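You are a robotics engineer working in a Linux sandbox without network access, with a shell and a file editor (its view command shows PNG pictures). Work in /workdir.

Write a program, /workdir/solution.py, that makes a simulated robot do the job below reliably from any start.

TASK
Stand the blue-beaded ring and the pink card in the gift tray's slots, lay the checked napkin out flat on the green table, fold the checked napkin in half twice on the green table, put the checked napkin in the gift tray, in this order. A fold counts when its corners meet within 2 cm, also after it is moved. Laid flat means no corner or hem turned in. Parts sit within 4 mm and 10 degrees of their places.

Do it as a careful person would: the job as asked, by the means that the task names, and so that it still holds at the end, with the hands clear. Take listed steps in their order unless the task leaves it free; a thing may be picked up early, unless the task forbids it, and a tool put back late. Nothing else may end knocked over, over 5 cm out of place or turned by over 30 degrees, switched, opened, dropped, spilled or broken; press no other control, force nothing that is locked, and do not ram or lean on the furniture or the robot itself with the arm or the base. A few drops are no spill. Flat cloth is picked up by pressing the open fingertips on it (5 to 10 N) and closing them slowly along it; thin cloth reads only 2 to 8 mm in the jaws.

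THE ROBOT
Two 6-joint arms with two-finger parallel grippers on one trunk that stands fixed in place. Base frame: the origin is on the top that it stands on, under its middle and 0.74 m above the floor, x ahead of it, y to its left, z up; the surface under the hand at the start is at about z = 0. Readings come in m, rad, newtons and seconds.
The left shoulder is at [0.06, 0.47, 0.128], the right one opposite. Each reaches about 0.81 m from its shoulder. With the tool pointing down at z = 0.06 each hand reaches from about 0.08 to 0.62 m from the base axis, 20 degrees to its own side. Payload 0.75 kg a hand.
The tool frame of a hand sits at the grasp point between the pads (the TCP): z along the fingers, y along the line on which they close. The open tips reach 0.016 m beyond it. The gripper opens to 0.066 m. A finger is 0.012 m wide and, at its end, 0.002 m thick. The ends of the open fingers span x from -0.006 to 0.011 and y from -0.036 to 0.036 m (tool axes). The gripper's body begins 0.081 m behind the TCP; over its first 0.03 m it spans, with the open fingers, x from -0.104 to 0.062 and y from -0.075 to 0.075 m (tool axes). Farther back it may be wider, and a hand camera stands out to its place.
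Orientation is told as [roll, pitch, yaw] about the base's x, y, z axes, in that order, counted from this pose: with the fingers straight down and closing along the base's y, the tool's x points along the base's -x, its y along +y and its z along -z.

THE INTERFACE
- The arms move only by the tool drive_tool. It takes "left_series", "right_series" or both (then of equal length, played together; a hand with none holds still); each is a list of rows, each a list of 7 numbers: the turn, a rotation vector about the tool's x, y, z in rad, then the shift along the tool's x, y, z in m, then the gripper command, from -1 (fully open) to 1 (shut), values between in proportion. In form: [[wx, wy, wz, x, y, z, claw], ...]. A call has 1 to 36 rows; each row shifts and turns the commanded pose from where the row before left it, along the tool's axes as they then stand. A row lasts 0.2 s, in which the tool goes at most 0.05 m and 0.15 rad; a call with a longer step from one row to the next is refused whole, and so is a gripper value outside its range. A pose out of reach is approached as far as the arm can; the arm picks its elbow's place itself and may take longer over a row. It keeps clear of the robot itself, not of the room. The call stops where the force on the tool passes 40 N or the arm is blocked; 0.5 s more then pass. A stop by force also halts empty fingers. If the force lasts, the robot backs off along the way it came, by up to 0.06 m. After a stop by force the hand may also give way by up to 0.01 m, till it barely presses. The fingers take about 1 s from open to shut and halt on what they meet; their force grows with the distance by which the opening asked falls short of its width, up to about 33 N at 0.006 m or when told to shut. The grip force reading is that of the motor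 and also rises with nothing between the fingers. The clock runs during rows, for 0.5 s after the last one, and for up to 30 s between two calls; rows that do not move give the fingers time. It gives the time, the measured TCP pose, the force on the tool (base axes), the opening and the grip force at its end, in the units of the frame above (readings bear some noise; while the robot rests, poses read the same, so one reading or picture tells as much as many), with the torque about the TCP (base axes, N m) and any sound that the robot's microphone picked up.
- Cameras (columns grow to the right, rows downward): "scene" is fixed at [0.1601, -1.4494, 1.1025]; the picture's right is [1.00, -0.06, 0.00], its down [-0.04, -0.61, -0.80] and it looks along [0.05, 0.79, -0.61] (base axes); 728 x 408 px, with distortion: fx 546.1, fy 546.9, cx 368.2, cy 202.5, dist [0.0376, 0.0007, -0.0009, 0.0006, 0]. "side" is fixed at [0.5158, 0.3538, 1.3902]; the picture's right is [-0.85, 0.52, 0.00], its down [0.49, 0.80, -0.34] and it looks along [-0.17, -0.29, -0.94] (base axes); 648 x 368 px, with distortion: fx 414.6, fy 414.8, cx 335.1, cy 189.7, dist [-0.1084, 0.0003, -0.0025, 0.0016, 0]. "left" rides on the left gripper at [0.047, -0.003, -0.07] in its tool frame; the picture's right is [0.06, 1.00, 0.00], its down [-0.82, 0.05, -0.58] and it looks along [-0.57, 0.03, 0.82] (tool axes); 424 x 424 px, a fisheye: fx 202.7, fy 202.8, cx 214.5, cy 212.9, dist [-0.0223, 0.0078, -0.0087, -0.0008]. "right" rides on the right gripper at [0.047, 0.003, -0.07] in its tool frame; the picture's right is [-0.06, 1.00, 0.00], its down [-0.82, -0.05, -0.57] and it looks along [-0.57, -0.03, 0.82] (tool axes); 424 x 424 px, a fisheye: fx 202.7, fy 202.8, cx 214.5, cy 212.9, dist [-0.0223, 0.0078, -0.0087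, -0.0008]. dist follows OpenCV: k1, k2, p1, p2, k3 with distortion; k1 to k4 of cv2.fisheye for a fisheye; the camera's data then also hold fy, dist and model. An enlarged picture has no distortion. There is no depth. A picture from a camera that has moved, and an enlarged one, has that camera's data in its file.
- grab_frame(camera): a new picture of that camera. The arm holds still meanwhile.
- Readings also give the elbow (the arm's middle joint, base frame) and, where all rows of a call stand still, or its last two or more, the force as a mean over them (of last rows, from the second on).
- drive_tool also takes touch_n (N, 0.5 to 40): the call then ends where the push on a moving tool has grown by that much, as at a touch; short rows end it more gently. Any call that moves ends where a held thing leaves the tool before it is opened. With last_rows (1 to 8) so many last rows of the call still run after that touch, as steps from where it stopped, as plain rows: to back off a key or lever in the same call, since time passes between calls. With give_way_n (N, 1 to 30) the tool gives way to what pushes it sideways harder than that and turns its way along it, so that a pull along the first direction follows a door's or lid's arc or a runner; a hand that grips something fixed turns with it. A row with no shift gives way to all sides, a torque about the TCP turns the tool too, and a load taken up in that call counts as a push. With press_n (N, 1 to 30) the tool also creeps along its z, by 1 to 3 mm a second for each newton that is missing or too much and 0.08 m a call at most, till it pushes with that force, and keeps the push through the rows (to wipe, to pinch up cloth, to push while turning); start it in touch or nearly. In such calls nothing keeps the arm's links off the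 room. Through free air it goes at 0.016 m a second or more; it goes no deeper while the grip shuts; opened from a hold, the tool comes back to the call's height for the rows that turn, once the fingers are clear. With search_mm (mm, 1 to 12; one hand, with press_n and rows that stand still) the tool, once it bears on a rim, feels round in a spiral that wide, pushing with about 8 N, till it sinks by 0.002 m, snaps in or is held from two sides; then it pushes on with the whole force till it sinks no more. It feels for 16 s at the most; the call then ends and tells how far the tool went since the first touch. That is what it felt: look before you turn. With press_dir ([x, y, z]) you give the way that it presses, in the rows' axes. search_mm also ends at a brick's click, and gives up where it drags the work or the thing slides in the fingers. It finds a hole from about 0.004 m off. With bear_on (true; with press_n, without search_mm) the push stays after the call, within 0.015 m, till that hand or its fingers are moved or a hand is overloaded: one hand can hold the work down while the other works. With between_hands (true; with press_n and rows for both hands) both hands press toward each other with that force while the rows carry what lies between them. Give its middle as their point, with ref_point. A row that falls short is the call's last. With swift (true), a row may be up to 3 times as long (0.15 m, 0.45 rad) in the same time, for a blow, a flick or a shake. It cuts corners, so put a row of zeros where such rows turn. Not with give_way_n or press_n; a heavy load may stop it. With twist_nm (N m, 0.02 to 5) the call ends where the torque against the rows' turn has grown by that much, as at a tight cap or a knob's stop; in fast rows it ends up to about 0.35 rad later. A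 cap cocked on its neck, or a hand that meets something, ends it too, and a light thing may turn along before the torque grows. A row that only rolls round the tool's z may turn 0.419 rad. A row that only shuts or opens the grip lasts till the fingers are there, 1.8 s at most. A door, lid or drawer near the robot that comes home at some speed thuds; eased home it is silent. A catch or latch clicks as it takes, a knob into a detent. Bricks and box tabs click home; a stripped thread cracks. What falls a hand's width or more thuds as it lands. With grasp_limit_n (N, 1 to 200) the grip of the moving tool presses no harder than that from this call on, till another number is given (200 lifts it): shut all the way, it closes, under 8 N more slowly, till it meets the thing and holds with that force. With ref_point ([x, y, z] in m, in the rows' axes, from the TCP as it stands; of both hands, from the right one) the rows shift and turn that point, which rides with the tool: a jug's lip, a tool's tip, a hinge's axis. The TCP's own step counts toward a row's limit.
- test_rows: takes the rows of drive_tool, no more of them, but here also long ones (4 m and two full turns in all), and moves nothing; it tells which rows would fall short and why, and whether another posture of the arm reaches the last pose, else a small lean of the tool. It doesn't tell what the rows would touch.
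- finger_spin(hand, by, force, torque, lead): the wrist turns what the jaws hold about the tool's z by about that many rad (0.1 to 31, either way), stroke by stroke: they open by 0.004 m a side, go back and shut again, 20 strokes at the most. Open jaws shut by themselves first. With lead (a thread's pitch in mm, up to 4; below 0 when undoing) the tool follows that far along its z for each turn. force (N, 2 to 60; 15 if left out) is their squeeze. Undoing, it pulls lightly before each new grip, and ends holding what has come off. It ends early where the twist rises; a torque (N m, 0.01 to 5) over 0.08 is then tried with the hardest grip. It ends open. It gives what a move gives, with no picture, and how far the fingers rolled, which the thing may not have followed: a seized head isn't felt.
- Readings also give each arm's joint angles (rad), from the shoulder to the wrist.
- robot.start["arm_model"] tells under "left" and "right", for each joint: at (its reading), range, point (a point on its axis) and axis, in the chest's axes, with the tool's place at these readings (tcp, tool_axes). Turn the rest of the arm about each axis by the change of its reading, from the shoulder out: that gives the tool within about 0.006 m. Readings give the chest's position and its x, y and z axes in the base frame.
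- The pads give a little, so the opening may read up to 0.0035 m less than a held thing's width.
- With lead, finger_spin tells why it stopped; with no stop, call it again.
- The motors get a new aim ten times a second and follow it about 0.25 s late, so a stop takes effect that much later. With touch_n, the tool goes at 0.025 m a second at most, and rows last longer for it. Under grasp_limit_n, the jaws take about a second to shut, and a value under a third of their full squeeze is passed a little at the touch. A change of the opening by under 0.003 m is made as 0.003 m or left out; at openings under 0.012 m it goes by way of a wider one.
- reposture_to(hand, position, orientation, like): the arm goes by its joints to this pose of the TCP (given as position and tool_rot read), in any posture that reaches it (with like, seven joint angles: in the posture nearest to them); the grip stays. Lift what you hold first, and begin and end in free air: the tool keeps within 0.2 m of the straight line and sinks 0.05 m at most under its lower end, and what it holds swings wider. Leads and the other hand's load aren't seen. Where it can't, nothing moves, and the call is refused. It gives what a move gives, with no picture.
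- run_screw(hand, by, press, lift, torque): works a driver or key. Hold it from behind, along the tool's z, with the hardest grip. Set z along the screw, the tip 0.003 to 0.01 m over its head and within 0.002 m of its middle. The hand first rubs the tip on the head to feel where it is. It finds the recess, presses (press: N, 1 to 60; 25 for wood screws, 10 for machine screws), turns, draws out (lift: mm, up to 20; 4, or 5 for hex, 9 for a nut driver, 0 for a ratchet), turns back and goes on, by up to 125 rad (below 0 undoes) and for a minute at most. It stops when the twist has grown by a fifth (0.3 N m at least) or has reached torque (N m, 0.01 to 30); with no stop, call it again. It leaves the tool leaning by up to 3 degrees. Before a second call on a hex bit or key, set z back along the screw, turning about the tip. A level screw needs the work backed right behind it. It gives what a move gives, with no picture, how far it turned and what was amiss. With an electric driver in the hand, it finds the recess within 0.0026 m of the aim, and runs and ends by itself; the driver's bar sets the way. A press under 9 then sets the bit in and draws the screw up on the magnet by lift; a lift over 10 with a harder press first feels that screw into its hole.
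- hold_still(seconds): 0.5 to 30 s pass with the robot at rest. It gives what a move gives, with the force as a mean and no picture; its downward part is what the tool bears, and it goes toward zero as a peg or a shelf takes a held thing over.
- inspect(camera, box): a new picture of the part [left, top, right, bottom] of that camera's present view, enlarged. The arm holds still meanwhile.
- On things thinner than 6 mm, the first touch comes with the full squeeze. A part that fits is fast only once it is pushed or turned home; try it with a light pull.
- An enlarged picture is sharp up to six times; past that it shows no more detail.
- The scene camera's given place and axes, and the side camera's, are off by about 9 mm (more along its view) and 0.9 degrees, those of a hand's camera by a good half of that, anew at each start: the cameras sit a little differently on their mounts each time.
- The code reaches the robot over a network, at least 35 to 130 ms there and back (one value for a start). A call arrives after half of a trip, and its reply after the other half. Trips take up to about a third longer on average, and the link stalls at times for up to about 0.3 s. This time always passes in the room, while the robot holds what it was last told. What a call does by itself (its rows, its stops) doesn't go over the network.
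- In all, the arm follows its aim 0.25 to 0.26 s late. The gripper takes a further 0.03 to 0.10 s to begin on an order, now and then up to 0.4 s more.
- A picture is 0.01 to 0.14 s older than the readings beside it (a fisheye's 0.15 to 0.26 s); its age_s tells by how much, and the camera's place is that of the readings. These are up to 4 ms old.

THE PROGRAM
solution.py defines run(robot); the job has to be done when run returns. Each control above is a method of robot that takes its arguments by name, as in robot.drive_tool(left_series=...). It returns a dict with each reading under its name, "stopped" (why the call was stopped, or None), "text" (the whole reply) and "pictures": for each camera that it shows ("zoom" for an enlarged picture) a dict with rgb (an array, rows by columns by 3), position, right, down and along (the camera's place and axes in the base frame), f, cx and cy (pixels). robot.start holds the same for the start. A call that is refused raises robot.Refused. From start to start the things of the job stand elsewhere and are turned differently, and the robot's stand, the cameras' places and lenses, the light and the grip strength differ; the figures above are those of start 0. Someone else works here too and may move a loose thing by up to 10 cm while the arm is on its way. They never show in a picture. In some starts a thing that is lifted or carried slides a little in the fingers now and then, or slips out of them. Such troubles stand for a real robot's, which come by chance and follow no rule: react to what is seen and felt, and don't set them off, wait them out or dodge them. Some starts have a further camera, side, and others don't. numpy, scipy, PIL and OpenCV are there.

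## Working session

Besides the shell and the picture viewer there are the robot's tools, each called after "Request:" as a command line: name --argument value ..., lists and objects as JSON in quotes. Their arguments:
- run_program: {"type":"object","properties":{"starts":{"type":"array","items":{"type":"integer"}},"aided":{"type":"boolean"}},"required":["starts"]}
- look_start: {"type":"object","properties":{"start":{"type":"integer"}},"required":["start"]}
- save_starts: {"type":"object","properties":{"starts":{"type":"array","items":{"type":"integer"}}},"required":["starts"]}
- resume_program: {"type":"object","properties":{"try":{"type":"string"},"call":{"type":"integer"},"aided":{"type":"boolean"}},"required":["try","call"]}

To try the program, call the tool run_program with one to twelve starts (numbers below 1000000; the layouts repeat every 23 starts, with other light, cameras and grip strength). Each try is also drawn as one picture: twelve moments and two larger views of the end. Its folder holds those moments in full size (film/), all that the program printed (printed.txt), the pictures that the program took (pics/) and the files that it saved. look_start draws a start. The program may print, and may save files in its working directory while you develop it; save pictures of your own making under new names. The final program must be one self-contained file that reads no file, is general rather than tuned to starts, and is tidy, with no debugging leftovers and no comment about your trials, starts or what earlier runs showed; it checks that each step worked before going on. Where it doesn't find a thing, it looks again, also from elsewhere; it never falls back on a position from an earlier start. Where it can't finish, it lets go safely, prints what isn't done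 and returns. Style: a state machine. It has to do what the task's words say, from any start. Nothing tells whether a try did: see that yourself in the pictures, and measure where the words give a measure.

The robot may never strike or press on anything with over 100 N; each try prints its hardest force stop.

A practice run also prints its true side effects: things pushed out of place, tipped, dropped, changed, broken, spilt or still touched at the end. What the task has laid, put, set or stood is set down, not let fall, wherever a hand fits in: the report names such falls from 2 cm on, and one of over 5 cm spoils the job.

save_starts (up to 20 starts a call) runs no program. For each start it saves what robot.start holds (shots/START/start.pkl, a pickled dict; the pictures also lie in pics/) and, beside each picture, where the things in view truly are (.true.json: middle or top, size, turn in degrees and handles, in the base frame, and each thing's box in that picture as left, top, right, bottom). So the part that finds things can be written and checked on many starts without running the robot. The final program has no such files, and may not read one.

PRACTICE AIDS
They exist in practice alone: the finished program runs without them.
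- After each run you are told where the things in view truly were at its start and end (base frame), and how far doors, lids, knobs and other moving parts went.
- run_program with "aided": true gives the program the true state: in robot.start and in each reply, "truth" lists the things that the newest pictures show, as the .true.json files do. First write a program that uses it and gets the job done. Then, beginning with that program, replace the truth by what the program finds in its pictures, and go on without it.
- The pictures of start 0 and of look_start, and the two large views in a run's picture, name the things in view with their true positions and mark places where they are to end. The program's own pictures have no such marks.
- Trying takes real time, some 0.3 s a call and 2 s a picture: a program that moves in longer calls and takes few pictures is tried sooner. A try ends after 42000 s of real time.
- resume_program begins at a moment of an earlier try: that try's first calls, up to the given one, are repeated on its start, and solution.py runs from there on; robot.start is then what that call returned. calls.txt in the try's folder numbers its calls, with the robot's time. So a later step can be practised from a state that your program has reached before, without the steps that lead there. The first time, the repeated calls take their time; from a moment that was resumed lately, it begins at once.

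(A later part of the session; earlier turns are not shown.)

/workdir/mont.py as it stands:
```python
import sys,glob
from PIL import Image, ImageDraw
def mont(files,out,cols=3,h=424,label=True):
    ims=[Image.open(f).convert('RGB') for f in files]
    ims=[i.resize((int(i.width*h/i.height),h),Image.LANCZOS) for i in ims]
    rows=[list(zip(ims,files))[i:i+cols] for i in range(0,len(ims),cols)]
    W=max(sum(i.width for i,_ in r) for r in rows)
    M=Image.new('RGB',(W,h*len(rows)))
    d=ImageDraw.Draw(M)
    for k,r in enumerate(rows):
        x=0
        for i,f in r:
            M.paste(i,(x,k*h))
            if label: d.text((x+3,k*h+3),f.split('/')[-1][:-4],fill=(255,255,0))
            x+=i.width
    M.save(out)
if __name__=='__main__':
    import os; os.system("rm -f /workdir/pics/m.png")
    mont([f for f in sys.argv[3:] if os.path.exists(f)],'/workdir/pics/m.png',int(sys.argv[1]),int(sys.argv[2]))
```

Request:
run_program --starts '[46,47,48,49,50,51,52,53,54,55,56,57]' --aided true

```text
start 46: the program ran to its end; ended at 818 s after 432 calls; force stops 0; side effects: none; picture: runs/062_start46/film.png
truly, at the start (base frame, m): blue-beaded ring middle [0.344, 0.049, 0.038], turned 157.0 degrees; pink card middle [0.259, 0.402, 0.038], turned -91.0 degrees; checked napkin middle [0.381, 0.286, 0.021], its own corners [[0.273, 0.307, 0.006], [0.342, 0.221, 0.001], [0.334, 0.231, 0.017], [0.461, 0.41, 0.001]], 25% lying open; green table top [0.33, -0.045, 0.0], turned -90.0 degrees; gift tray top [0.305, -0.38, 0.005], turned -90.0 degrees; ring block middle [0.322, 0.143, 0.015], turned -116.0 degrees; card stand middle [0.26, 0.402, 0.013], turned -91.0 degrees; gift tray middle [0.33, -0.38, 0.016], turned -90.0 degrees
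truly, at the end (base frame, m): blue-beaded ring middle [0.45, -0.32, 0.051], turned 89.0 degrees; pink card middle [0.45, -0.44, 0.043], turned 89.0 degrees; checked napkin middle [0.348, -0.014, 0.002], its own corners [[0.52, 0.156, 0.001], [0.476, -0.075, 0.001], [0.179, -0.192, 0.001], [0.183, 0.137, 0.01]], 93% lying open; green table top [0.33, -0.045, 0.0], turned -90.0 degrees; gift tray top [0.302, -0.379, 0.005], turned -91.0 degrees; gift tray middle [0.327, -0.379, 0.016], turned -91.0 degrees; card stand middle [0.262, 0.402, 0.013], turned -91.0 degrees; ring block middle [0.321, 0.143, 0.016], turned -117.0 degrees; fretwork pane middle [0.142, -0.75, 0.053], turned 0.0 degrees

start 47: the program ran to its end; ended at 786 s after 437 calls; force stops 0; side effects: none; picture: runs/062_start47/film.png
truly, at the start (base frame, m): blue-beaded ring middle [0.123, 0.258, 0.038], turned 68.0 degrees; pink card middle [0.28, 0.431, 0.038], turned -94.0 degrees; checked napkin middle [0.452, 0.355, 0.023], its own corners [[0.337, 0.378, 0.01], [0.406, 0.282, 0.001], [0.412, 0.3, 0.028], [0.568, 0.451, 0.001]], 21% lying open; green table top [0.33, 0.005, 0.0], turned -90.0 degrees; gift tray top [0.305, -0.33, 0.005], turned -90.0 degrees; card stand middle [0.281, 0.431, 0.013], turned -94.0 degrees; ring block middle [0.21, 0.275, 0.015], turned -90.0 degrees; gift tray middle [0.33, -0.33, 0.016], turned -90.0 degrees
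truly, at the end (base frame, m): blue-beaded ring middle [0.455, -0.263, 0.051], turned 90.0 degrees; pink card middle [0.455, -0.384, 0.043], turned -89.0 degrees; checked napkin middle [0.317, -0.023, 0.004], its own corners [[0.427, 0.001, 0.004], [0.382, 0.067, 0.018], [0.382, 0.07, 0.003], [0.396, -0.017, 0.001]], 30% lying open; green table top [0.33, 0.005, 0.0], turned -90.0 degrees; gift tray top [0.308, -0.325, 0.005], turned -89.0 degrees; card stand middle [0.278, 0.429, 0.013], turned -94.0 degrees; gift tray middle [0.333, -0.325, 0.016], turned -89.0 degrees; ring block middle [0.21, 0.275, 0.015], turned -90.0 degrees; fretwork pane middle [0.142, -0.7, 0.053], turned 0.0 degrees; fretwork pane middle [0.142, -0.75, 0.053], turned 0.0 degrees

start 48: the program ran to its end; ended at 834 s after 457 calls; force stops 8, the hardest at 40 N; side effects: none; picture: runs/062_start48/film.png
truly, at the start (base frame, m): blue-beaded ring middle [0.136, 0.321, 0.038], turned 77.0 degrees; pink card middle [0.299, 0.45, 0.038], turned -67.0 degrees; checked napkin middle [0.389, 0.274, 0.025], its own corners [[0.283, 0.302, 0.005], [0.357, 0.209, 0.001], [0.349, 0.209, 0.018], [0.477, 0.369, 0.001]], 22% lying open; green table top [0.33, 0.005, 0.0], turned -90.0 degrees; gift tray top [0.305, -0.33, 0.005], turned -90.0 degrees; gift tray middle [0.33, -0.33, 0.016], turned -90.0 degrees; card stand middle [0.3, 0.45, 0.013], turned -67.0 degrees; ring block middle [0.21, 0.275, 0.015], turned -90.0 degrees; fretwork pane middle [0.142, -0.7, 0.053], turned 0.0 degrees; fretwork pane middle [0.142, -0.75, 0.053], turned 0.0 degrees; pink votive middle [0.28, -0.85, 0.03], turned -90.0 degrees; pane block middle [0.142, -0.775, 0.013],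 turned -90.0 degrees; fretwork pane middle [0.142, -0.8, 0.053], turned 0.0 degrees
truly, at the end (base frame, m): blue-beaded ring middle [0.442, -0.241, 0.056], turned -92.0 degrees; pink card middle [0.232, -0.028, 0.016], turned -48.0 degrees; checked napkin middle [0.396, 0.052, 0.018], its own corners [[0.219, 0.08, 0.003], [0.415, -0.079, 0.001], [0.513, 0.106, 0.001], [0.347, 0.026, 0.031]], 29% lying open; green table top [0.33, 0.005, 0.0], turned -90.0 degrees; gift tray top [0.293, -0.298, 0.005], turned -91.0 degrees; gift tray middle [0.318, -0.299, 0.016], turned -91.0 degrees; ring block middle [0.21, 0.275, 0.015], turned -90.0 degrees; fretwork pane middle [0.142, -0.7, 0.053], turned 0.0 degrees; fretwork pane middle [0.142, -0.75, 0.053], turned 0.0 degrees

start 49: the program ran to its end; ended at 804 s after 441 calls; force stops 0; side effects: none; picture: runs/062_start49/film.png
truly, at the start (base frame, m): blue-beaded ring middle [0.13, 0.253, 0.038], turned 119.0 degrees; pink card middle [0.211, 0.435, 0.038], turned -80.0 degrees; checked napkin middle [0.406, 0.308, 0.025], its own corners [[0.299, 0.316, 0.018], [0.372, 0.226, 0.001], [0.402, 0.239, 0.015], [0.446, 0.439, 0.005]], 20% lying open; green table top [0.33, 0.005, 0.0], turned -90.0 degrees; gift tray top [0.305, -0.33, 0.005], turned -90.0 degrees; ring block middle [0.21, 0.275, 0.015], turned -90.0 degrees; card stand middle [0.212, 0.435, 0.013], turned -80.0 degrees; gift tray middle [0.33, -0.33, 0.016], turned -90.0 degrees
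truly, at the end (base frame, m): blue-beaded ring middle [0.453, -0.269, 0.051], turned 90.0 degrees; pink card middle [0.452, -0.39, 0.043], turned -90.0 degrees; checked napkin middle [0.35, 0.002, 0.002], its own corners [[0.523, -0.155, 0.001], [0.507, 0.156, 0.002], [0.197, 0.18, 0.005], [0.179, -0.163, 0.007]], 91% lying open; green table top [0.33, 0.005, 0.0], turned -90.0 degrees; gift tray top [0.305, -0.329, 0.005], turned -90.0 degrees; gift tray middle [0.33, -0.33, 0.016], turned -90.0 degrees; card stand middle [0.209, 0.435, 0.013], turned -80.0 degrees; ring block middle [0.21, 0.275, 0.015], turned -90.0 degrees; fretwork pane middle [0.142, -0.7, 0.053], turned 0.0 degrees; fretwork pane middle [0.142, -0.75, 0.053], turned 0.0 degrees

start 50: the program ran to its end; ended at 861 s after 496 calls; force stops 0; side effects: none; picture: runs/062_start50/film.png
truly, at the start (base frame, m): blue-beaded ring middle [0.125, 0.227, 0.038], turned 142.0 degrees; pink card middle [0.256, 0.366, 0.038], turned -102.0 degrees; checked napkin middle [0.385, 0.222, 0.023], its own corners [[0.283, 0.286, 0.006], [0.314, 0.166, 0.001], [0.331, 0.191, 0.015], [0.466, 0.284, 0.001]], 22% lying open; green table top [0.33, -0.045, 0.0], turned -90.0 degrees; gift tray top [0.305, -0.38, 0.005], turned -90.0 degrees; ring block middle [0.21, 0.225, 0.015], turned -90.0 degrees; card stand middle [0.257, 0.366, 0.013], turned -102.0 degrees; gift tray middle [0.33, -0.38, 0.016], turned -90.0 degrees
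truly, at the end (base frame, m): blue-beaded ring middle [0.453, -0.319, 0.051], turned -90.0 degrees; pink card middle [0.453, -0.44, 0.043], turned 90.0 degrees; checked napkin middle [0.346, -0.002, 0.002], its own corners [[0.51, 0.159, 0.001], [0.174, 0.165, 0.004], [0.19, -0.172, 0.001], [0.492, -0.146, 0.001]], 91% lying open; green table top [0.33, -0.045, 0.0], turned -90.0 degrees; gift tray top [0.306, -0.38, 0.005], turned -90.0 degrees; gift tray middle [0.331, -0.38, 0.016], turned -90.0 degrees; card stand middle [0.259, 0.364, 0.013], turned -101.0 degrees; ring block middle [0.21, 0.226, 0.015], turned -89.0 degrees; fretwork pane middle [0.142, -0.75, 0.053], turned 0.0 degrees

start 51: the program ran to its end; ended at 803 s after 416 calls; force stops 1, the hardest at 40 N; side effects: none; picture: runs/062_start51/film.png
truly, at the start (base frame, m): blue-beaded ring middle [0.07, 0.119, 0.038], turned 49.0 degrees; pink card middle [0.17, 0.267, 0.038], turned -89.0 degrees; checked napkin middle [0.372, 0.411, 0.024], its own corners [[0.279, 0.392, 0.015], [0.359, 0.33, 0.001], [0.353, 0.35, 0.013], [0.389, 0.557, 0.005]], 21% lying open; green table top [0.33, 0.005, 0.0], turned -90.0 degrees; gift tray top [0.305, -0.33, 0.005], turned -90.0 degrees; gift tray middle [0.33, -0.33, 0.016], turned -90.0 degrees; card stand middle [0.171, 0.267, 0.013], turned -89.0 degrees; fretwork pane middle [0.142, -0.7, 0.053], turned 0.0 degrees; fretwork pane middle [0.142, -0.75, 0.053], turned 0.0 degrees; ring block middle [0.047, 0.214, 0.015], turned -52.0 degrees; pink votive middle [0.28, -0.85, 0.03], turned -90.0 degrees; pane block middle [0.142, -0.775, 0.013], turned -90.0 degrees
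truly, at the end (base frame, m): blue-beaded ring middle [0.442, -0.255, 0.051], turned -93.0 degrees; pink card middle [0.266, -0.028, 0.048], turned -90.0 degrees; checked napkin middle [0.428, -0.111, 0.016], its own corners [[0.418, -0.17, 0.015], [0.51, -0.089, 0.001], [0.485, 0.008, 0.001], [0.452, -0.124, 0.001]], 22% lying open; green table top [0.33, 0.005, 0.0], turned -90.0 degrees; gift tray top [0.291, -0.307, 0.005], turned -93.0 degrees; gift tray middle [0.316, -0.308, 0.016], turned -93.0 degrees; fretwork pane middle [0.142, -0.7, 0.053], turned 0.0 degrees; fretwork pane middle [0.142, -0.75, 0.053], turned 0.0 degrees; ring block middle [0.047, 0.214, 0.015], turned -52.0 degrees

start 52: the program ran to its end; ended at 844 s after 451 calls; force stops 4, the hardest at 42 N; side effects: none; picture: runs/062_start52/film.png
truly, at the start (base frame, m): blue-beaded ring middle [0.127, 0.292, 0.038], turned 159.0 degrees; pink card middle [0.236, 0.428, 0.038], turned -68.0 degrees; checked napkin middle [0.408, 0.293, 0.024], its own corners [[0.302, 0.297, 0.009], [0.389, 0.221, 0.001], [0.391, 0.221, 0.019], [0.433, 0.418, 0.003]], 19% lying open; green table top [0.33, 0.005, 0.0], turned -90.0 degrees; gift tray top [0.305, -0.33, 0.005], turned -90.0 degrees; gift tray middle [0.33, -0.33, 0.016], turned -90.0 degrees; card stand middle [0.237, 0.429, 0.013], turned -68.0 degrees; ring block middle [0.21, 0.275, 0.015], turned -90.0 degrees; fretwork pane middle [0.142, -0.7, 0.053], turned 0.0 degrees; fretwork pane middle [0.142, -0.75, 0.053], turned 0.0 degrees; pink votive middle [0.28, -0.85, 0.03], turned -90.0 degrees; pane block middle [0.142, -0.775, 0.013], turned -90.0 degrees
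truly, at the end (base frame, m): blue-beaded ring middle [0.409, -0.22, 0.051], turned -93.0 degrees; pink card middle [0.291, 0.046, 0.001], turned -91.0 degrees; checked napkin middle [0.436, 0.152, 0.012], its own corners [[0.418, 0.105, 0.001], [0.285, 0.075, 0.002], [0.42, 0.123, 0.002], [0.538, 0.228, 0.001]], 33% lying open; green table top [0.33, 0.005, 0.0], turned -90.0 degrees; gift tray top [0.258, -0.273, 0.005], turned -93.0 degrees; gift tray middle [0.283, -0.274, 0.016], turned -93.0 degrees; ring block middle [0.211, 0.275, 0.015], turned -89.0 degrees; fretwork pane middle [0.142, -0.7, 0.053], turned 0.0 degrees; fretwork pane middle [0.142, -0.75, 0.053], turned 0.0 degrees

start 53: the program ran to its end; ended at 784 s after 435 calls; force stops 0; side effects: none; picture: runs/062_start53/film.png
truly, at the start (base frame, m): blue-beaded ring middle [0.242, 0.183, 0.038], turned -169.0 degrees; pink card middle [0.23, 0.407, 0.038], turned -85.0 degrees; checked napkin middle [0.437, 0.374, 0.023], its own corners [[0.34, 0.39, 0.002], [0.407, 0.3, 0.001], [0.397, 0.301, 0.001], [0.528, 0.487, 0.002]], 21% lying open; green table top [0.33, 0.005, 0.0], turned -90.0 degrees; gift tray top [0.305, -0.33, 0.005], turned -90.0 degrees; gift tray middle [0.33, -0.33, 0.016], turned -90.0 degrees; card stand middle [0.231, 0.407, 0.013], turned -85.0 degrees; ring block middle [0.21, 0.275, 0.015], turned -90.0 degrees; fretwork pane middle [0.142, -0.7, 0.053], turned 0.0 degrees; fretwork pane middle [0.142, -0.75, 0.053], turned 0.0 degrees; pink votive middle [0.28, -0.85, 0.03], turned -90.0 degrees; pane block middle [0.142, -0.775, 0.013], turned -90.0 degrees; fretwork pane middle [0.142, -0.8, 0.053], turned 0.0 degrees
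truly, at the end (base frame, m): blue-beaded ring middle [0.453, -0.269, 0.051], turned 90.0 degrees; pink card middle [0.453, -0.39, 0.043], turned 90.0 degrees; checked napkin middle [0.302, -0.03, 0.006], its own corners [[0.375, 0.063, 0.001], [0.417, -0.025, 0.001], [0.384, -0.022, 0.001], [0.382, 0.054, 0.001]], 29% lying open; green table top [0.33, 0.005, 0.0], turned -90.0 degrees; gift tray top [0.306, -0.33, 0.005], turned -90.0 degrees; card stand middle [0.232, 0.407, 0.013], turned -85.0 degrees; gift tray middle [0.331, -0.33, 0.016], turned -90.0 degrees; ring block middle [0.21, 0.275, 0.015], turned -90.0 degrees; fretwork pane middle [0.142, -0.7, 0.053], turned 0.0 degrees; fretwork pane middle [0.142, -0.75, 0.053], turned 0.0 degrees

start 54: the program ran to its end; ended at 777 s after 444 calls; force stops 0; side effects: none; picture: runs/062_start54/film.png
truly, at the start (base frame, m): blue-beaded ring middle [0.132, 0.288, 0.038], turned -132.0 degrees; pink card middle [0.243, 0.39, 0.038], turned -93.0 degrees; checked napkin middle [0.349, 0.3, 0.021], its own corners [[0.257, 0.347, 0.001], [0.293, 0.229, 0.001], [0.301, 0.239, 0.002], [0.465, 0.389, 0.003]], 23% lying open; green table top [0.33, 0.005, 0.0], turned -90.0 degrees; gift tray top [0.305, -0.33, 0.005], turned -90.0 degrees; gift tray middle [0.33, -0.33, 0.016], turned -90.0 degrees; card stand middle [0.244, 0.39, 0.013], turned -93.0 degrees; ring block middle [0.21, 0.275, 0.015], turned -90.0 degrees; fretwork pane middle [0.142, -0.7, 0.053], turned 0.0 degrees; fretwork pane middle [0.142, -0.75, 0.053], turned 0.0 degrees; pink votive middle [0.28, -0.85, 0.03], turned -90.0 degrees; pane block middle [0.142, -0.775, 0.013], turned -90.0 degrees;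 fretwork pane middle [0.142, -0.8, 0.053], turned 0.0 degrees
truly, at the end (base frame, m): blue-beaded ring middle [0.452, -0.268, 0.051], turned 90.0 degrees; pink card middle [0.452, -0.389, 0.043], turned -90.0 degrees; checked napkin middle [0.36, -0.006, 0.003], its own corners [[0.512, -0.193, 0.001], [0.202, -0.104, 0.001], [0.244, 0.091, 0.001], [0.491, 0.093, 0.001]], 90% lying open; green table top [0.33, 0.005, 0.0], turned -90.0 degrees; gift tray top [0.305, -0.329, 0.005], turned -90.0 degrees; card stand middle [0.244, 0.403, 0.013], turned -93.0 degrees; gift tray middle [0.33, -0.329, 0.016], turned -90.0 degrees; ring block middle [0.21, 0.275, 0.015], turned -90.0 degrees; fretwork pane middle [0.142, -0.7, 0.053], turned 0.0 degrees; fretwork pane middle [0.142, -0.75, 0.053], turned 0.0 degrees

start 55: the program ran to its end; ended at 897 s after 508 calls; force stops 0; side effects: none; picture: runs/062_start55/film.png
truly, at the start (base frame, m): blue-beaded ring middle [0.111, 0.293, 0.038], turned -3.0 degrees; pink card middle [0.261, 0.431, 0.038], turned -65.0 degrees; checked napkin middle [0.443, 0.343, 0.025], its own corners [[0.343, 0.37, 0.004], [0.403, 0.275, 0.001], [0.416, 0.253, 0.051], [0.518, 0.458, 0.002]], 23% lying open; green table top [0.33, 0.005, 0.0], turned -90.0 degrees; gift tray top [0.305, -0.33, 0.005], turned -90.0 degrees; gift tray middle [0.33, -0.33, 0.016], turned -90.0 degrees; ring block middle [0.21, 0.275, 0.015], turned -90.0 degrees; card stand middle [0.262, 0.432, 0.013], turned -65.0 degrees; fretwork pane middle [0.142, -0.7, 0.053], turned 0.0 degrees; fretwork pane middle [0.142, -0.75, 0.053], turned 0.0 degrees; pink votive middle [0.28, -0.85, 0.03], turned -90.0 degrees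; pane block middle [0.142, -0.775, 0.013], turned -90.0 degrees; fretwork pane middle [0.142, -0.8, 0.053], turned 0.0 degrees
truly, at the end (base frame, m): blue-beaded ring middle [0.454, -0.268, 0.051], turned 90.0 degrees; pink card middle [0.455, -0.388, 0.043], turned -90.0 degrees; checked napkin middle [0.308, 0.004, 0.003], its own corners [[0.399, 0.086, 0.006], [0.393, 0.078, 0.001], [0.388, 0.079, 0.001], [0.357, 0.106, 0.01]], 28% lying open; green table top [0.33, 0.005, 0.0], turned -90.0 degrees; gift tray top [0.307, -0.329, 0.005], turned -90.0 degrees; card stand middle [0.262, 0.43, 0.013], turned -65.0 degrees; gift tray middle [0.332, -0.329, 0.016], turned -90.0 degrees; ring block middle [0.21, 0.275, 0.015], turned -90.0 degrees; fretwork pane middle [0.142, -0.7, 0.053], turned 0.0 degrees; fretwork pane middle [0.142, -0.75, 0.053], turned 0.0 degrees

start 56: the program ran to its end; ended at 774 s after 423 calls; force stops 0; side effects: none; picture: runs/062_start56/film.png
truly, at the start (base frame, m): blue-beaded ring middle [0.138, 0.327, 0.038], turned 104.0 degrees; pink card middle [0.226, 0.39, 0.038], turned -92.0 degrees; checked napkin middle [0.428, 0.384, 0.025], its own corners [[0.331, 0.381, 0.003], [0.401, 0.299, 0.001], [0.395, 0.3, 0.001], [0.485, 0.503, 0.001]], 21% lying open; green table top [0.33, 0.005, 0.0], turned -90.0 degrees; gift tray top [0.305, -0.33, 0.005], turned -90.0 degrees; card stand middle [0.227, 0.39, 0.013], turned -92.0 degrees; ring block middle [0.21, 0.275, 0.015], turned -90.0 degrees; gift tray middle [0.33, -0.33, 0.016], turned -90.0 degrees
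truly, at the end (base frame, m): blue-beaded ring middle [0.452, -0.27, 0.051], turned -90.0 degrees; pink card middle [0.453, -0.39, 0.043], turned 90.0 degrees; checked napkin middle [0.312, -0.026, 0.006], its own corners [[0.432, -0.021, 0.001], [0.378, -0.044, 0.001], [0.374, 0.084, 0.001], [0.357, 0.053, 0.002]], 31% lying open; green table top [0.33, 0.005, 0.0], turned -90.0 degrees; gift tray top [0.304, -0.33, 0.005], turned -90.0 degrees; card stand middle [0.238, 0.391, 0.013], turned -91.0 degrees; gift tray middle [0.329, -0.33, 0.016], turned -90.0 degrees; ring block middle [0.21, 0.275, 0.015], turned -90.0 degrees; fretwork pane middle [0.142, -0.7, 0.053], turned 0.0 degrees

start 57: the program ran to its end; ended at 898 s after 485 calls; force stops 0; side effects: none; picture: runs/062_start57/film.png
truly, at the start (base frame, m): blue-beaded ring middle [0.014, 0.226, 0.038], turned 5.0 degrees; pink card middle [0.165, 0.298, 0.038], turned -79.0 degrees; checked napkin middle [0.397, 0.376, 0.025], its own corners [[0.309, 0.441, 0.011], [0.313, 0.322, 0.001], [0.364, 0.337, 0.031], [0.504, 0.446, 0.001]], 21% lying open; green table top [0.33, 0.005, 0.0], turned -90.0 degrees; gift tray top [0.305, -0.33, 0.005], turned -90.0 degrees; card stand middle [0.166, 0.298, 0.013], turned -79.0 degrees; gift tray middle [0.33, -0.33, 0.016], turned -90.0 degrees; ring block middle [0.077, 0.227, 0.015], turned -97.0 degrees
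truly, at the end (base frame, m): blue-beaded ring middle [0.45, -0.27, 0.051], turned 90.0 degrees; pink card middle [0.45, -0.391, 0.043], turned -90.0 degrees; checked napkin middle [0.302, -0.005, 0.004], its own corners [[0.405, 0.06, 0.008], [0.343, 0.072, 0.002], [0.381, 0.077, 0.001], [0.403, 0.056, 0.001]], 28% lying open; green table top [0.33, 0.005, 0.0], turned -90.0 degrees; gift tray top [0.302, -0.331, 0.005], turned -90.0 degrees; gift tray middle [0.327, -0.331, 0.016], turned -90.0 degrees; card stand middle [0.164, 0.301, 0.013], turned -79.0 degrees; fretwork pane middle [0.142, -0.7, 0.053], turned 0.0 degrees; ring block middle [0.077, 0.227, 0.015], turned -97.0 degrees; fretwork pane middle [0.142, -0.75, 0.053], turned 0.0 degrees
```

```bash
cd /workdir; python dev/sum.py 062
```

```text
## 46 {'stroke2': 0.015} [ring: no way through [[0.36, 0.04, 0.09]]] [card: the card did not go home in its slot] [card: the fingertips found nothing to bear on] | 216:25% T | 233:35% H1.55 [flatten: stopped in row 2 (left hand): the held thing left the tool] | 253:17% T | 270:28% T | 286:40% H1.03 111>110 | 302:61% H1.49L 167>221 | 322:82% H2.32L 195>246 | 345:85% H2.40L 239>244 | 365:93% d15 s310-352 t21 c39 H1.96L 209>241 | 388:92% d9 s318-352 t16 c42 H2.02L 199>217 | 410:93% d14 s295-361 t18 c19 [Not done: lay the napkin out flat; fold the napkin twice; put the napk]
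## 47 {'stroke2': 0.035} [ring: the ring is not where it was] [ring: the ring did not go home in its slot] | 183:21% T | 199:28% T | 216:33% T | 233:37% H1.53 238>266 | 253:44% H1.84L 212>242 | 278:64% H1.65L 217>227 | 299:74% H1.58L 202>253 | 321:99% d3 s338-345 t18 c25 F(0,None) TUG | 335:92% d8 s317-346 t21 c11 H2.50L 232>244 | 355:94% d16 s331-343 t17 c34 H2.28L 233>248 | 377:97% d4 s339-344 t19 c7 F(0,0) FOLD1 313>315 | 396:50% d3 s173-350 t21 c9 pairs 2 20 F(1,None) slide | 407:49% d4 s164-349 t21 c9 pairs 2 20 F(1,None) FOLD2 139>141 | 436:30% d19 s169-248 t29 c68 pairs 15 36 [Not done: lay the napkin out flat; fold the napkin twice; put the napk]
## 48 {'stroke2': 0.015} [card: stopped in row 6 (left hand): the held thing left the tool] [card: the card did not go home in its slot] [card: stopped in row 10 (right hand): the force on the tool passed its] [card: no way through [[0.45, -0.36, 0.05]]] [RIGID FAILED 1] [while letting go: stopped in row 27 (right hand): the force on the too] [while letting go: no way through [[0.27, -0.0, 0.05]]] | 207:22% T | 224:45% H1.52L [flatten: a pinch came up empty] [while letting go: stopped in row 10 (right hand): the force on the too] | 241:30% H0.72 [flatten: a pinch came up empty] [while letting go: stopped in row 8 (right hand): the force on the tool] | 258:39% H0.87 [flatten: a pinch came up empty] [while letting go: stopped in row 6 (right hand): the force on the tool] | 275:38% T [flatten: a pinch came up empty] | 285:38% T [flatten: a row fell short] | 291:38% T [flatten: a pinch came up empty] | 302:40% T | 318:27% T | 335:32% H1.66L [while letting go: stopped in row 11 (right hand): the force on the too] | 352:32% H0.85 [flatten: a pinch came up empty] [while letting go: stopped in row 10 (right hand): the force on the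 too] | 366:23% T | 380:31% T | 396:28% T | 412:36% H1.41L [flatten: a pinch came up empty] [while letting go: stopped in row 7 (right hand): the force on the tool] | 429:28% [while letting go: no free way to carry the card] [while letting go: the fingertips found nothing to bear on] [while letting go: the grasp of the stand missed] [Not done: lay the napkin out flat; fold the napkin twice; put the napk]
## 49 {'stroke2': 0.035} | 127:20% T | 143:44% H1.04 193>241 | 164:73% H1.40 207>211 | 181:75% H2.49L 199>218 | 205:89% d13 s298-348 t27 c30 H2.41L 225>243 | 227:99% d3 s338-346 t10 c5 F(0,0) FOLD1 316>318 | 246:52% d3 s173-345 t17 c7 pairs 9 12 F(1,1) slide | 257:50% d3 s166-348 t17 c5 pairs 8 12 F(1,1) FOLD2 139>141 | 287:28% d4 s172-210 t21 c34 worst 57 H1.54 147>164 | 305:26% d5 s157-229 t30 c31 pairs 41 47 H0.71 129>132 | 325:26% d7 s149-215 t37 c20 pairs 42 49 H0.69 [flatten: a pinch came up empty] | 340:26% T | 356:42% H0.88 222>267 | 376:56% H1.69L 204>243 | 404:97% d4 s331-344 t11 c36 F(0,None) H2.36L 226>248 | 426:98% d3 s340-346 t14 c22 F(0,None) TUG | 440:91% d9 s312-347 t18 c7 [Not done: lay the napkin out flat; fold the napkin twice; put the napk]
## 50 {'stroke2': 0.015} | 154:22% T | 171:34% T [flatten: stopped in row 4 (left hand): the held thing left the tool] | 183:34% T | 200:34% H0.76 205>251 | 221:51% H1.50L 179>202 | 240:90% d22 s282-350 t18 c30 H2.17L 228>249 | 264:99% d2 s339-346 t10 c17 F(0,None) TUG | 278:92% d9 s312-348 t15 c9 H2.55L 235>245 | 299:99% d3 s336-346 t13 c19 F(0,None) TUG | 313:92% d7 s313-346 t15 c9 H2.34L 237>248 | 333:98% d2 s334-343 t11 c17 F(0,None) TUG | 347:91% d8 s311-343 t15 c4 H2.47L 238>246 | 366:93% d3 s326-337 t14 c21 H2.28L 229>246 | 387:97% d3 s333-344 t14 c19 F(0,None) TUG | 401:90% d7 s310-340 t14 c6 H2.38L 234>242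 | 421:96% d3 s335-342 t13 c20 F(0,None) TUG | 435:90% d9 s311-343 t17 c7 H2.18L 234>244 | 458:95% d3 s333-344 t12 c19 F(0,None) TUG | 473:91% d8 s311-340 t16 c7 [Not done: lay the napkin out flat; fold the napkin twice; put the napk]
## 51 {'stroke2': 0.035} [card: the card did not go home in its slot] [card: the fingertips found nothing to bear on] [card: the card did not go home in its slot] [RIGID FAILED 1] [while letting go: no way through [[0.26, -0.01, 0.04]]] | 250:21% T [flatten: a pinch came up empty] | 260:22% T | 276:34% T | 293:32% H0.69L [flatten: no way through [[0.52, 0.19, 0.02], [0.3, 0.06, 0.02]]] | 299:32% T | 316:38% H1.55L [flatten: a pinch came up empty] [while letting go: stopped in row 11 (right hand): the held thing left ] | 329:26% T | 345:34% H0.74L [flatten: a pinch came up empty] | 357:33% H0.99L [while letting go: stopped in row 11 (right hand): the force on the too] | 373:21% T [flatten: a pinch came up empty] | 382:22% T | 391:21% T | 400:22% [while letting go: no free way to carry the card] [while letting go: no way through [[0.43, -0.24, 0.12]]] [while letting go: the grasp of the stand missed] [Not done: lay the napkin out flat; fold the napkin twice; put the napk]
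## 52 {'stroke2': 0.015} [ring: the ring is not where it was] [card: the card did not go home in its slot] [card: no way through [[0.45, -0.36, 0.05]]] [card: no way through [[0.44, -0.36, 0.05]]] [card: no way through [[0.44, -0.37, 0.05]]] [RIGID FAILED 1] [while letting go: no way through [[0.26, -0.01, 0.04]]] | 216:19% T | 233:30% H0.73L [flatten: a pinch came up empty] | 247:32% T | 259:33% H0.50L [while letting go: stopped in row 10 (right hand): the force on the too] | 273:32% T [flatten: a pinch came up empty] | 285:32% T | 302:40% H1.68 | 319:42% H1.56 [while letting go: stopped in row 9 (left hand): the arm was blocked] | 336:45% H1.52L [flatten: stopped in row 4 (right hand): the force on the tool passed i] | 346:45% H0.86 [flatten: a pinch came up empty] | 358:44% T | 375:50% H1.11 [while letting go: stopped in row 6 (right hand): the force on the tool] | 388:49% H0.62 [flatten: a pinch came up empty] [while letting go: stopped in row 6 (right hand): the force on the tool] | 402:48% T | 419:33% [while letting go: no free way to carry the card] [while letting go: the grasp of the stand missed] [Not done: lay the napkin out flat; fold the napkin twice; put the napk]
## 53 {'stroke2': 0.035} | 127:21% T | 144:33% H0.54 183>199 | 163:40% H1.08 150>179 | 182:63% H2.20L [flatten: no way through [[0.21, 0.07, 0.02], [0.46, 0.09, 0.02]]] | 190:63% H1.77 287>290 | 207:89% d7 s302-339 t22 c26 H2.19L 225>248 | 230:100% d3 s340-346 t11 c4 F(0,0) FOLD1 315>317 | 249:51% d4 s174-346 t16 c8 pairs 12 12 F(1,1) slide | 260:50% d3 s165-349 t16 c4 pairs 11 12 F(1,1) FOLD2 139>141 | 291:31% d17 s172-214 t23 c46 pairs 21 37 H1.05 114>119 | 307:51% H1.67L 195>230 | 330:95% d7 s324-346 t26 c28 H1.84L 226>232 | 350:95% d19 s328-348 t24 c19 H2.65L 234>247 | 372:99% d3 s337-346 t9 c7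 F(0,None) FOLD1 315>317 | 391:50% d6 s168-343 t35 c8 pairs 7 22 F(1,None) slide | 403:50% d5 s159-352 t35 c7 pairs 7 22 F(1,None) FOLD2 136>138 | 434:28% d21 s160-255 t38 c81 pairs 11 33 [Not done: lay the napkin out flat; fold the napkin twice; put the napk]
## 54 {'stroke2': 0.015} | 132:23% T | 149:34% H1.62 277>310 | 168:88% d10 s284-347 t32 c13 H2.78L 238>246 | 193:98% d5 s342-346 t10 c14 F(0,None) TUG | 208:92% d8 s316-350 t18 c13 H2.47L 238>249 | 229:99% d4 s339-348 t10 c8 F(0,0) FOLD1 318>320 | 248:50% d2 s173-348 t14 c10 pairs 6 8 F(1,1) slide | 260:50% d3 s170-343 t13 c8 pairs 5 8 F(1,1) FOLD2 144>146 | 291:31% H1.40 146>165 | 309:55% H2.13L 224>233 | 330:87% d29 s294-342 t36 c19 H1.96L [flatten: no way through [[0.46, -0.14, 0.02], [0.2, -0.14, 0.02]]] | 338:87% d28 s294-342 t36 c19 H1.73L 210>247 | 364:93% d9 s316-353 t27 c45 H2.06L 236>246 | 385:98% d5 s344-347 t12 c39 F(0,None) H2.07L [flatten: a pinch came up empty] | 404:94% d10 s316-351 t18 c44 H1.63L 191>223 | 424:79% H2.00L 187>219 | 443:90% d18 s291-359 t27 c49 [Not done: lay the napkin out flat; fold the napkin twice; put the napk]
## 55 {'stroke2': 0.035} [ring: the ring's slot is not where it was] | 173:23% T | 190:48% H1.67L 186>219 | 209:80% H1.17L 205>221 | 232:93% d15 s313-354 t29 c34 H2.41L 236>245 | 255:99% d4 s337-344 t8 c6 F(0,0) FOLD1 314>316 | 274:49% d4 s173-346 t18 c7 pairs 7 8 F(1,1) slide | 285:50% d4 s165-347 t19 c7 pairs 7 8 F(1,1) FOLD2 137>139 | 315:28% d3 s170-202 t21 c34 worst 56 H1.37 [flatten: stopped in row 5 (left hand): the held thing left the tool] | 332:28% d3 s160-204 t21 c38 worst 58 H0.98 136>147 | 349:37% H1.43 178>190 | 367:55% H2.06L 193>218 | 387:93% d14 s300-353 t27 c11 H2.48L 237>247 | 406:98% d3 s335-346 t10 c6 F(0,0) FOLD1 315>317 | 425:51% d7 s163-363 t19 c13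 pairs 20 31 H2.19L 237>253 | 448:98% d3 s337-346 t11 c7 F(0,0) FOLD1 313>315 | 467:52% d3 s170-359 t14 c20 pairs 24 30 F(1,None) slide | 478:51% d3 s171-359 t14 c19 pairs 24 30 F(1,None) FOLD2 144>146 | 507:28% d3 s161-202 t20 c25 worst 47 [Not done: lay the napkin out flat; fold the napkin twice; put the napk]
## 56 {'stroke2': 0.015} | 130:21% T | 147:33% H1.60 263>268 | 164:37% H1.22L 154>165 | 182:70% H2.07L [flatten: no way through [[0.48, -0.11, 0.02], [0.2, -0.08, 0.02]]] | 190:70% H1.53L 236>248 | 211:88% d18 s299-345 t25 c31 H2.42L 237>245 | 231:99% d4 s339-342 t9 c5 F(0,0) FOLD1 314>316 | 249:50% d2 s174-344 t17 c6 pairs 4 8 F(1,1) slide | 260:50% d2 s165-344 t17 c7 pairs 4 8 F(1,1) FOLD2 140>142 | 290:33% d16 s161-261 t32 c53 pairs 17 48 H1.14 140>142 | 306:32% T | 323:41% H1.33L 174>193 | 342:82% H2.43L 228>242 | 362:99% d4 s334-347 t10 c7 F(0,0) FOLD1 314>316 | 381:51% d3 s172-346 t15 c10 pairs 10 11 F(1,1) slide | 392:49% d3 s163-347 t15 c8 pairs 9 10 F(1,1) FOLD2 141>143 | 422:31% [Not done: lay the napkin out flat; fold the napkin twice; put the napk]
## 57 {'stroke2': 0.035} [ring: the ring is not where it was] | 174:21% T | 190:34% T | 206:42% H1.06 236>261 | 226:48% H1.09L 220>236 | 249:66% H1.77L 191>233 | 269:77% H1.77L 221>232 | 288:97% d4 s336-345 t17 c7 F(0,0) FOLD1 312>314 | 307:50% d4 s172-345 t16 c8 pairs 10 13 F(1,1) slide | 318:50% d3 s171-346 t16 c5 pairs 10 12 F(1,1) FOLD2 144>146 | 348:28% T [flatten: stopped in row 19 (left hand): the held thing left the tool] | 366:28% H1.15L 139>158 | 385:55% H1.37 212>240 | 404:69% H2.39L 232>247 | 425:98% d3 s336-345 t9 c3 F(0,0) FOLD1 315>317 | 444:50% d4 s173-346 t17 c10 pairs 6 26 F(1,None) slide | 455:50% d4 s163-345 t17 c7 pairs 7 26 F(1,None) FOLD2 137>139 | 484:28% d8 s168-201 t26 c30 pairs 8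 38 [Not done: lay the napkin out flat; fold the napkin twice; put the napk]
```

```bash
cd /workdir; for s in 49 55 56 54; do echo "## $s"; awk '/== second_fold/{c++} c==1' runs/062_start$s/out.txt | awk '/== flatten/{exit} 1' | cut -c1-220; done; ls runs/062_start49/v | sed -n '/^25[0-9]/,/^29/p' | tr '\n' ' '
```

```text
## 49
257 t457 == second_fold
 264 cloth ridge [341 116  12] 0.0499 [335  27   6] 0.0302 | [479  85   1] [473  91   9] [180 102   1] [184  95   1]
 267 cloth clasped [339  76   9] 0.0026 [334  27   6] 0.0322 | [475  88   1] [463  97  11] [180 103   1] [184  96   1]
 274 pinch [[-0.7, -1.1, -2.5]] [0.0039] [0.0026, 0.0036]
 275 cloth both [338  76  24] 0.0026 [335 -64  15] 0.0036 | [480  82   1] [462  91  12] [181  91   1] [184  85   1]
 276 span 0.139 -> 0.141 [0.0026, 0.0039]
     hang 2:[344  74  48] 3:[351  63  48] 0:[363  78  49] 1:[372  94  72]
 279 laid open 0.26 top 29 worst 36 [378  99   9] [396  68   4] [397  86   1] [387  80   1] 2:[387  80   1] 3:[396  68   4] 0:[397  86   1] 1:[378  99   9]
 282 cloth opened [236  70  14] 0.0304 [237 -68  11] 0.0299 | [397  85   1] [378  98   8] [387  80   1] [396  68   4]
284 t502 == inspect_napkin
 287 NAP area 0.0337 dev 4 sides [172 178 210 190] folds (None, None) | open 0.28 top 21 worst 57 [352 109   4] [393  70   4] [392  83   1] [383  82   1] cuts [ 2  5  9 34]
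## 55
285 t487 == second_fold
 292 cloth ridge [341 115  12] 0.0499 [338  24   7] 0.0304 | [483  80   1] [479  87   3] [183  96   1] [187  90   1]
 295 cloth clasped [339  71  12] 0.0035 [336  24   7] 0.0315 | [478  82   1] [470  91   2] [214 120   1] [194  98   3]
 302 pinch [[-2.7, 0.8, -1.1]] [0.0097] [0.0035, 0.0094]
 303 cloth both [336  71  21] 0.0035 [332 -65  15] 0.0094 | [485  67   1] [473  75   3] [211 107   1] [194  84   3]
 304 span 0.137 -> 0.139 [0.0032, 0.0092]
     hang 3:[342  69  42] 0:[368  50  38] 1:[381  64  62] 2:[350  98  65]
 307 laid open 0.26 top 28 worst 55 [388  76   6] [369 101   4] [406  61   1] [397  67   1] 1:[388  76   6] 3:[397  67   1] 0:[406  61   1] 2:[369 101   4]
 310 cloth opened [235  70   9] 0.0297 [235 -69  13] 0.0304 | [405  61   1] [387  76   6] [369 101   5] [397  67   1]
312 t531 == inspect_napkin
 315 NAP area 0.0336 dev 3 sides [170 181 202 197] folds (None, None) | open 0.29 top 21 worst 56 [372  67   5] [367  94   4] [396  46   1] [390  58   1] cuts [ 5  8 10 34]
## 56
260 t472 == second_fold
 267 cloth ridge [341 111  11] 0.0500 [337  23   7] 0.0304 | [479  80   1] [475  74   1] [175  87   1] [178  90   1]
 270 cloth clasped [341  71  12] 0.0107 [337  22   7] 0.0302 | [475  84   1] [472  77   1] [175  88   1] [183  93   1]
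 277 pinch [[-1.4, -2.5, -1.9]] [0.0088] [0.0107, 0.0086]
 278 cloth both [340  71  23] 0.0107 [336 -72  18] 0.0086 | [473  72   1] [470  65   1] [173  73   1] [183  78   1]
 279 span 0.140 -> 0.142 [0.0107, 0.0084]
     hang 2:[336  47  15] 1:[351  52  52] 3:[347  63  47] 0:[341  74  72]
 282 laid open 0.30 top 32 pairs 19 49 [429 -70   5] [380 -72   1] [379  61  14] [378  80  10] 2:[380 -72   1] 1:[429 -70   5] 0:[378  80  10] 3:[379  61  14]
 285 cloth opened [235  71  12] 0.0300 [236 -71  13] 0.0304 | [377  79  10] [429 -70   5] [380 -72   1] [379  59  14]
287 t515 == inspect_napkin
 290 NAP area 0.0379 dev 16 sides [249 261 161 162] folds (None, None) | open 0.33 top 32 pairs 17 48 [428 -70   7] [380 -72   1] [382  72  15] [372  75   2] cuts [ 4 53  4  5]
## 54
260 t433 == second_fold
 268 cloth ridge [336 116   9] 0.0500 [335  27   4] 0.0318 | [176  96   1] [474  75   2] [479  78   1] [174  89   1]
 271 cloth clasped [336  77  11] 0.0101 [334  27   4] 0.0318 | [178  98   1] [466  84   2] [470  87   1] [176  91   1]
 278 pinch [[0.0, -2.5, -4.0]] [0.0088] [0.0101, 0.0024]
 279 cloth both [335  76  22] 0.0101 [334 -68  16] 0.0024 | [178  90   1] [467  66   2] [471  74   1] [177  85   1]
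 280 span 0.144 -> 0.146 [0.0101, 0.0024]
     hang 3:[333 -32   1] 2:[370  -7  19] 1:[355  46  70] 0:[337  71  46]
 283 laid open 0.27 top 34 3:[378 -45   1] 2:[432 -23   1] 0:[384  80   5] 1:[384  55   1]
 286 cloth opened [238  72  13] 0.0304 [237 -72  14] 0.0297 | [384  80   5] [382  56   2] [432 -21   1] [378 -45   1]
288 t476 == inspect_napkin
 291 NAP area 0.0357 dev 23 sides [253 252 158 158] folds (None, None) | open 0.31 top 30 cuts [ 4 72  1  4]
253_slid_scene.png 257_top.pkl 257_top.png 264_ridge_left.png 267_clasped_scene.png 275_both_scene.png 277_taut_scene.png 279_laid_scene.png 282_opened_scene.png 287_top.pkl 287_top.png 297_taut_scene.png 
```

```bash
cd /workdir; f=""; for s in 49 55 56 54; do d=runs/062_start$s/v; r=$(ls $d/*_ridge_* | head -1); n=$(basename $r | cut -c1-3); f="$f $(ls $d/*.png | awk -v n=$n -F/ '{k=substr($NF,1,3)+0} k>=n' | head -7 | tr '\n' ' ')"; done; python mont.py 7 260 $f
```

```text
(no output)
```

View /workdir/pics/m.png

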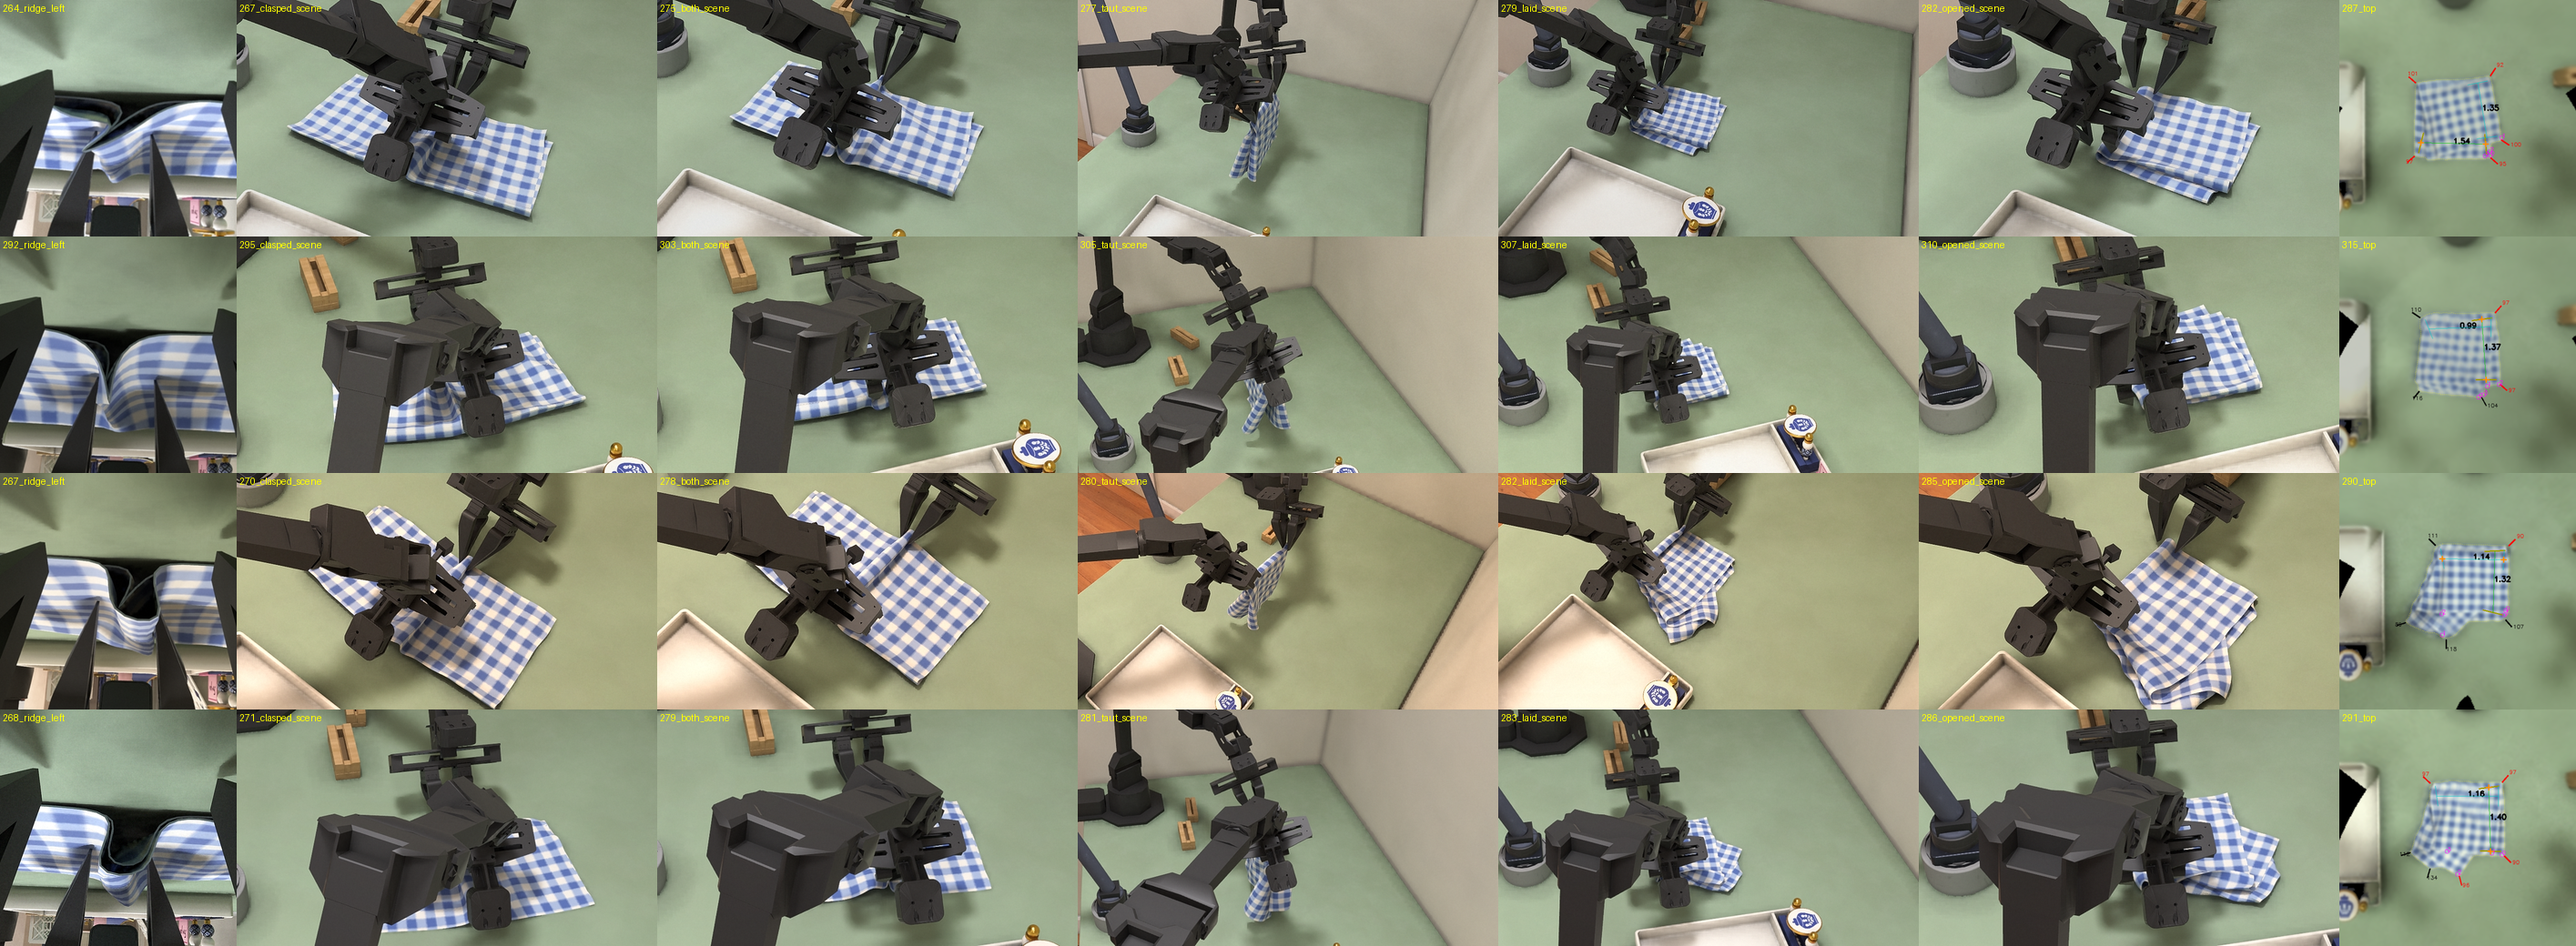

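```bash
cd /workdir; awk '/== second_fold/{c++} c==1' runs/059_start6/out.txt | head -14 | cut -c1-220; awk '/== second_fold/{c++} c==1' runs/057_start6/out.txt | head -12 | cut -c1-220; diff <(sed -n '/^def fold_second/,/^def folds_of/p' /tmp/src_059/g_cloth.py) <(sed -n '/^def fold_second/,/^def folds_of/p' src/g_cloth.py);  sed -n '/^def lay_fold/,/^def fold_first/p' /tmp/src_059/g_cloth.py
```

```text
139 t216 == second_fold
 146 cloth ridge [331 115   9] 0.0500 [329  26   7] 0.0321 | [191  93   4] [185  95   1] [479  91   1] [479  96   4]
 149 cloth clasped [330  75  10] 0.0027 [329  26   7] 0.0325 | [200 100   4] [192 101   1] [464 103   1] [461 109   5]
 156 pinch [[-0.2, -1.1, -1.9]] [0.0024] [0.0026, 0.002]
 157 cloth both [329  75  22] 0.0026 [328 -66  13] 0.0020 | [203  91   4] [195  94   1] [464  94   1] [463  96   5]
 158 span 0.139 -> 0.141 [0.0026, 0.002]
     hang 1:[337  86  58] 0:[338  84  69] 2:[364  85  55] 3:[367  92  66] back [1. 0. 0.]
 161 laid open 0.24 top 39 worst 24 [386  97   7] [365  88   1] [382  89   1] [387  94   1] 0:[365  88   1] 1:[382  89   1] 2:[387  94   1] 3:[386  97   7]
165 t258 == inspect_napkin
 168 NAP area 0.0295 dev 7 sides [164 175 170 177] folds (2, None) | open 0.26 top 24 worst 23 [386  91   6] [365  87   1] [382  85   1] [388  90   1]
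168 t264 == place_napkin
 175 slid [303 -31   5] 0.0658 | [228  36   1] [232  52   1] [228  58   1] [227  56   5]
176 t278 == inspect_napkin
 179 NAP area 0.0298 dev 7 sides [176 165 175 175] folds (2, None) | open 0.25 top 27 worst 22 [225  54   4] [227  34   1] [230  50   1] [226  56   1]
6a7
>     edge, spine = edge + V['bias2'] * X, spine + V['bias2'] * X
13c14
<               np.array([0.25, 0.0, 0.004]), X, 0.146, 0.22)
---
>               np.array([0.25, 0.0, 0.004]), 0.146, -0.22 * X)
33c34
< def folds_of(top):
---
> def folds_of(quad):
def lay_fold(body, lay, stroke):
    """Lift the pinched napkin so that it hangs in halves, and lay it down so."""
    lay.run(stretch=False)
    body.settle({arm: shifted(arm.aim, 0.003 * Z) for arm in body.arms}, 0.0015, 1)
    lay.let_go(0.03, stroke)


def fold_first(body, corners):
```

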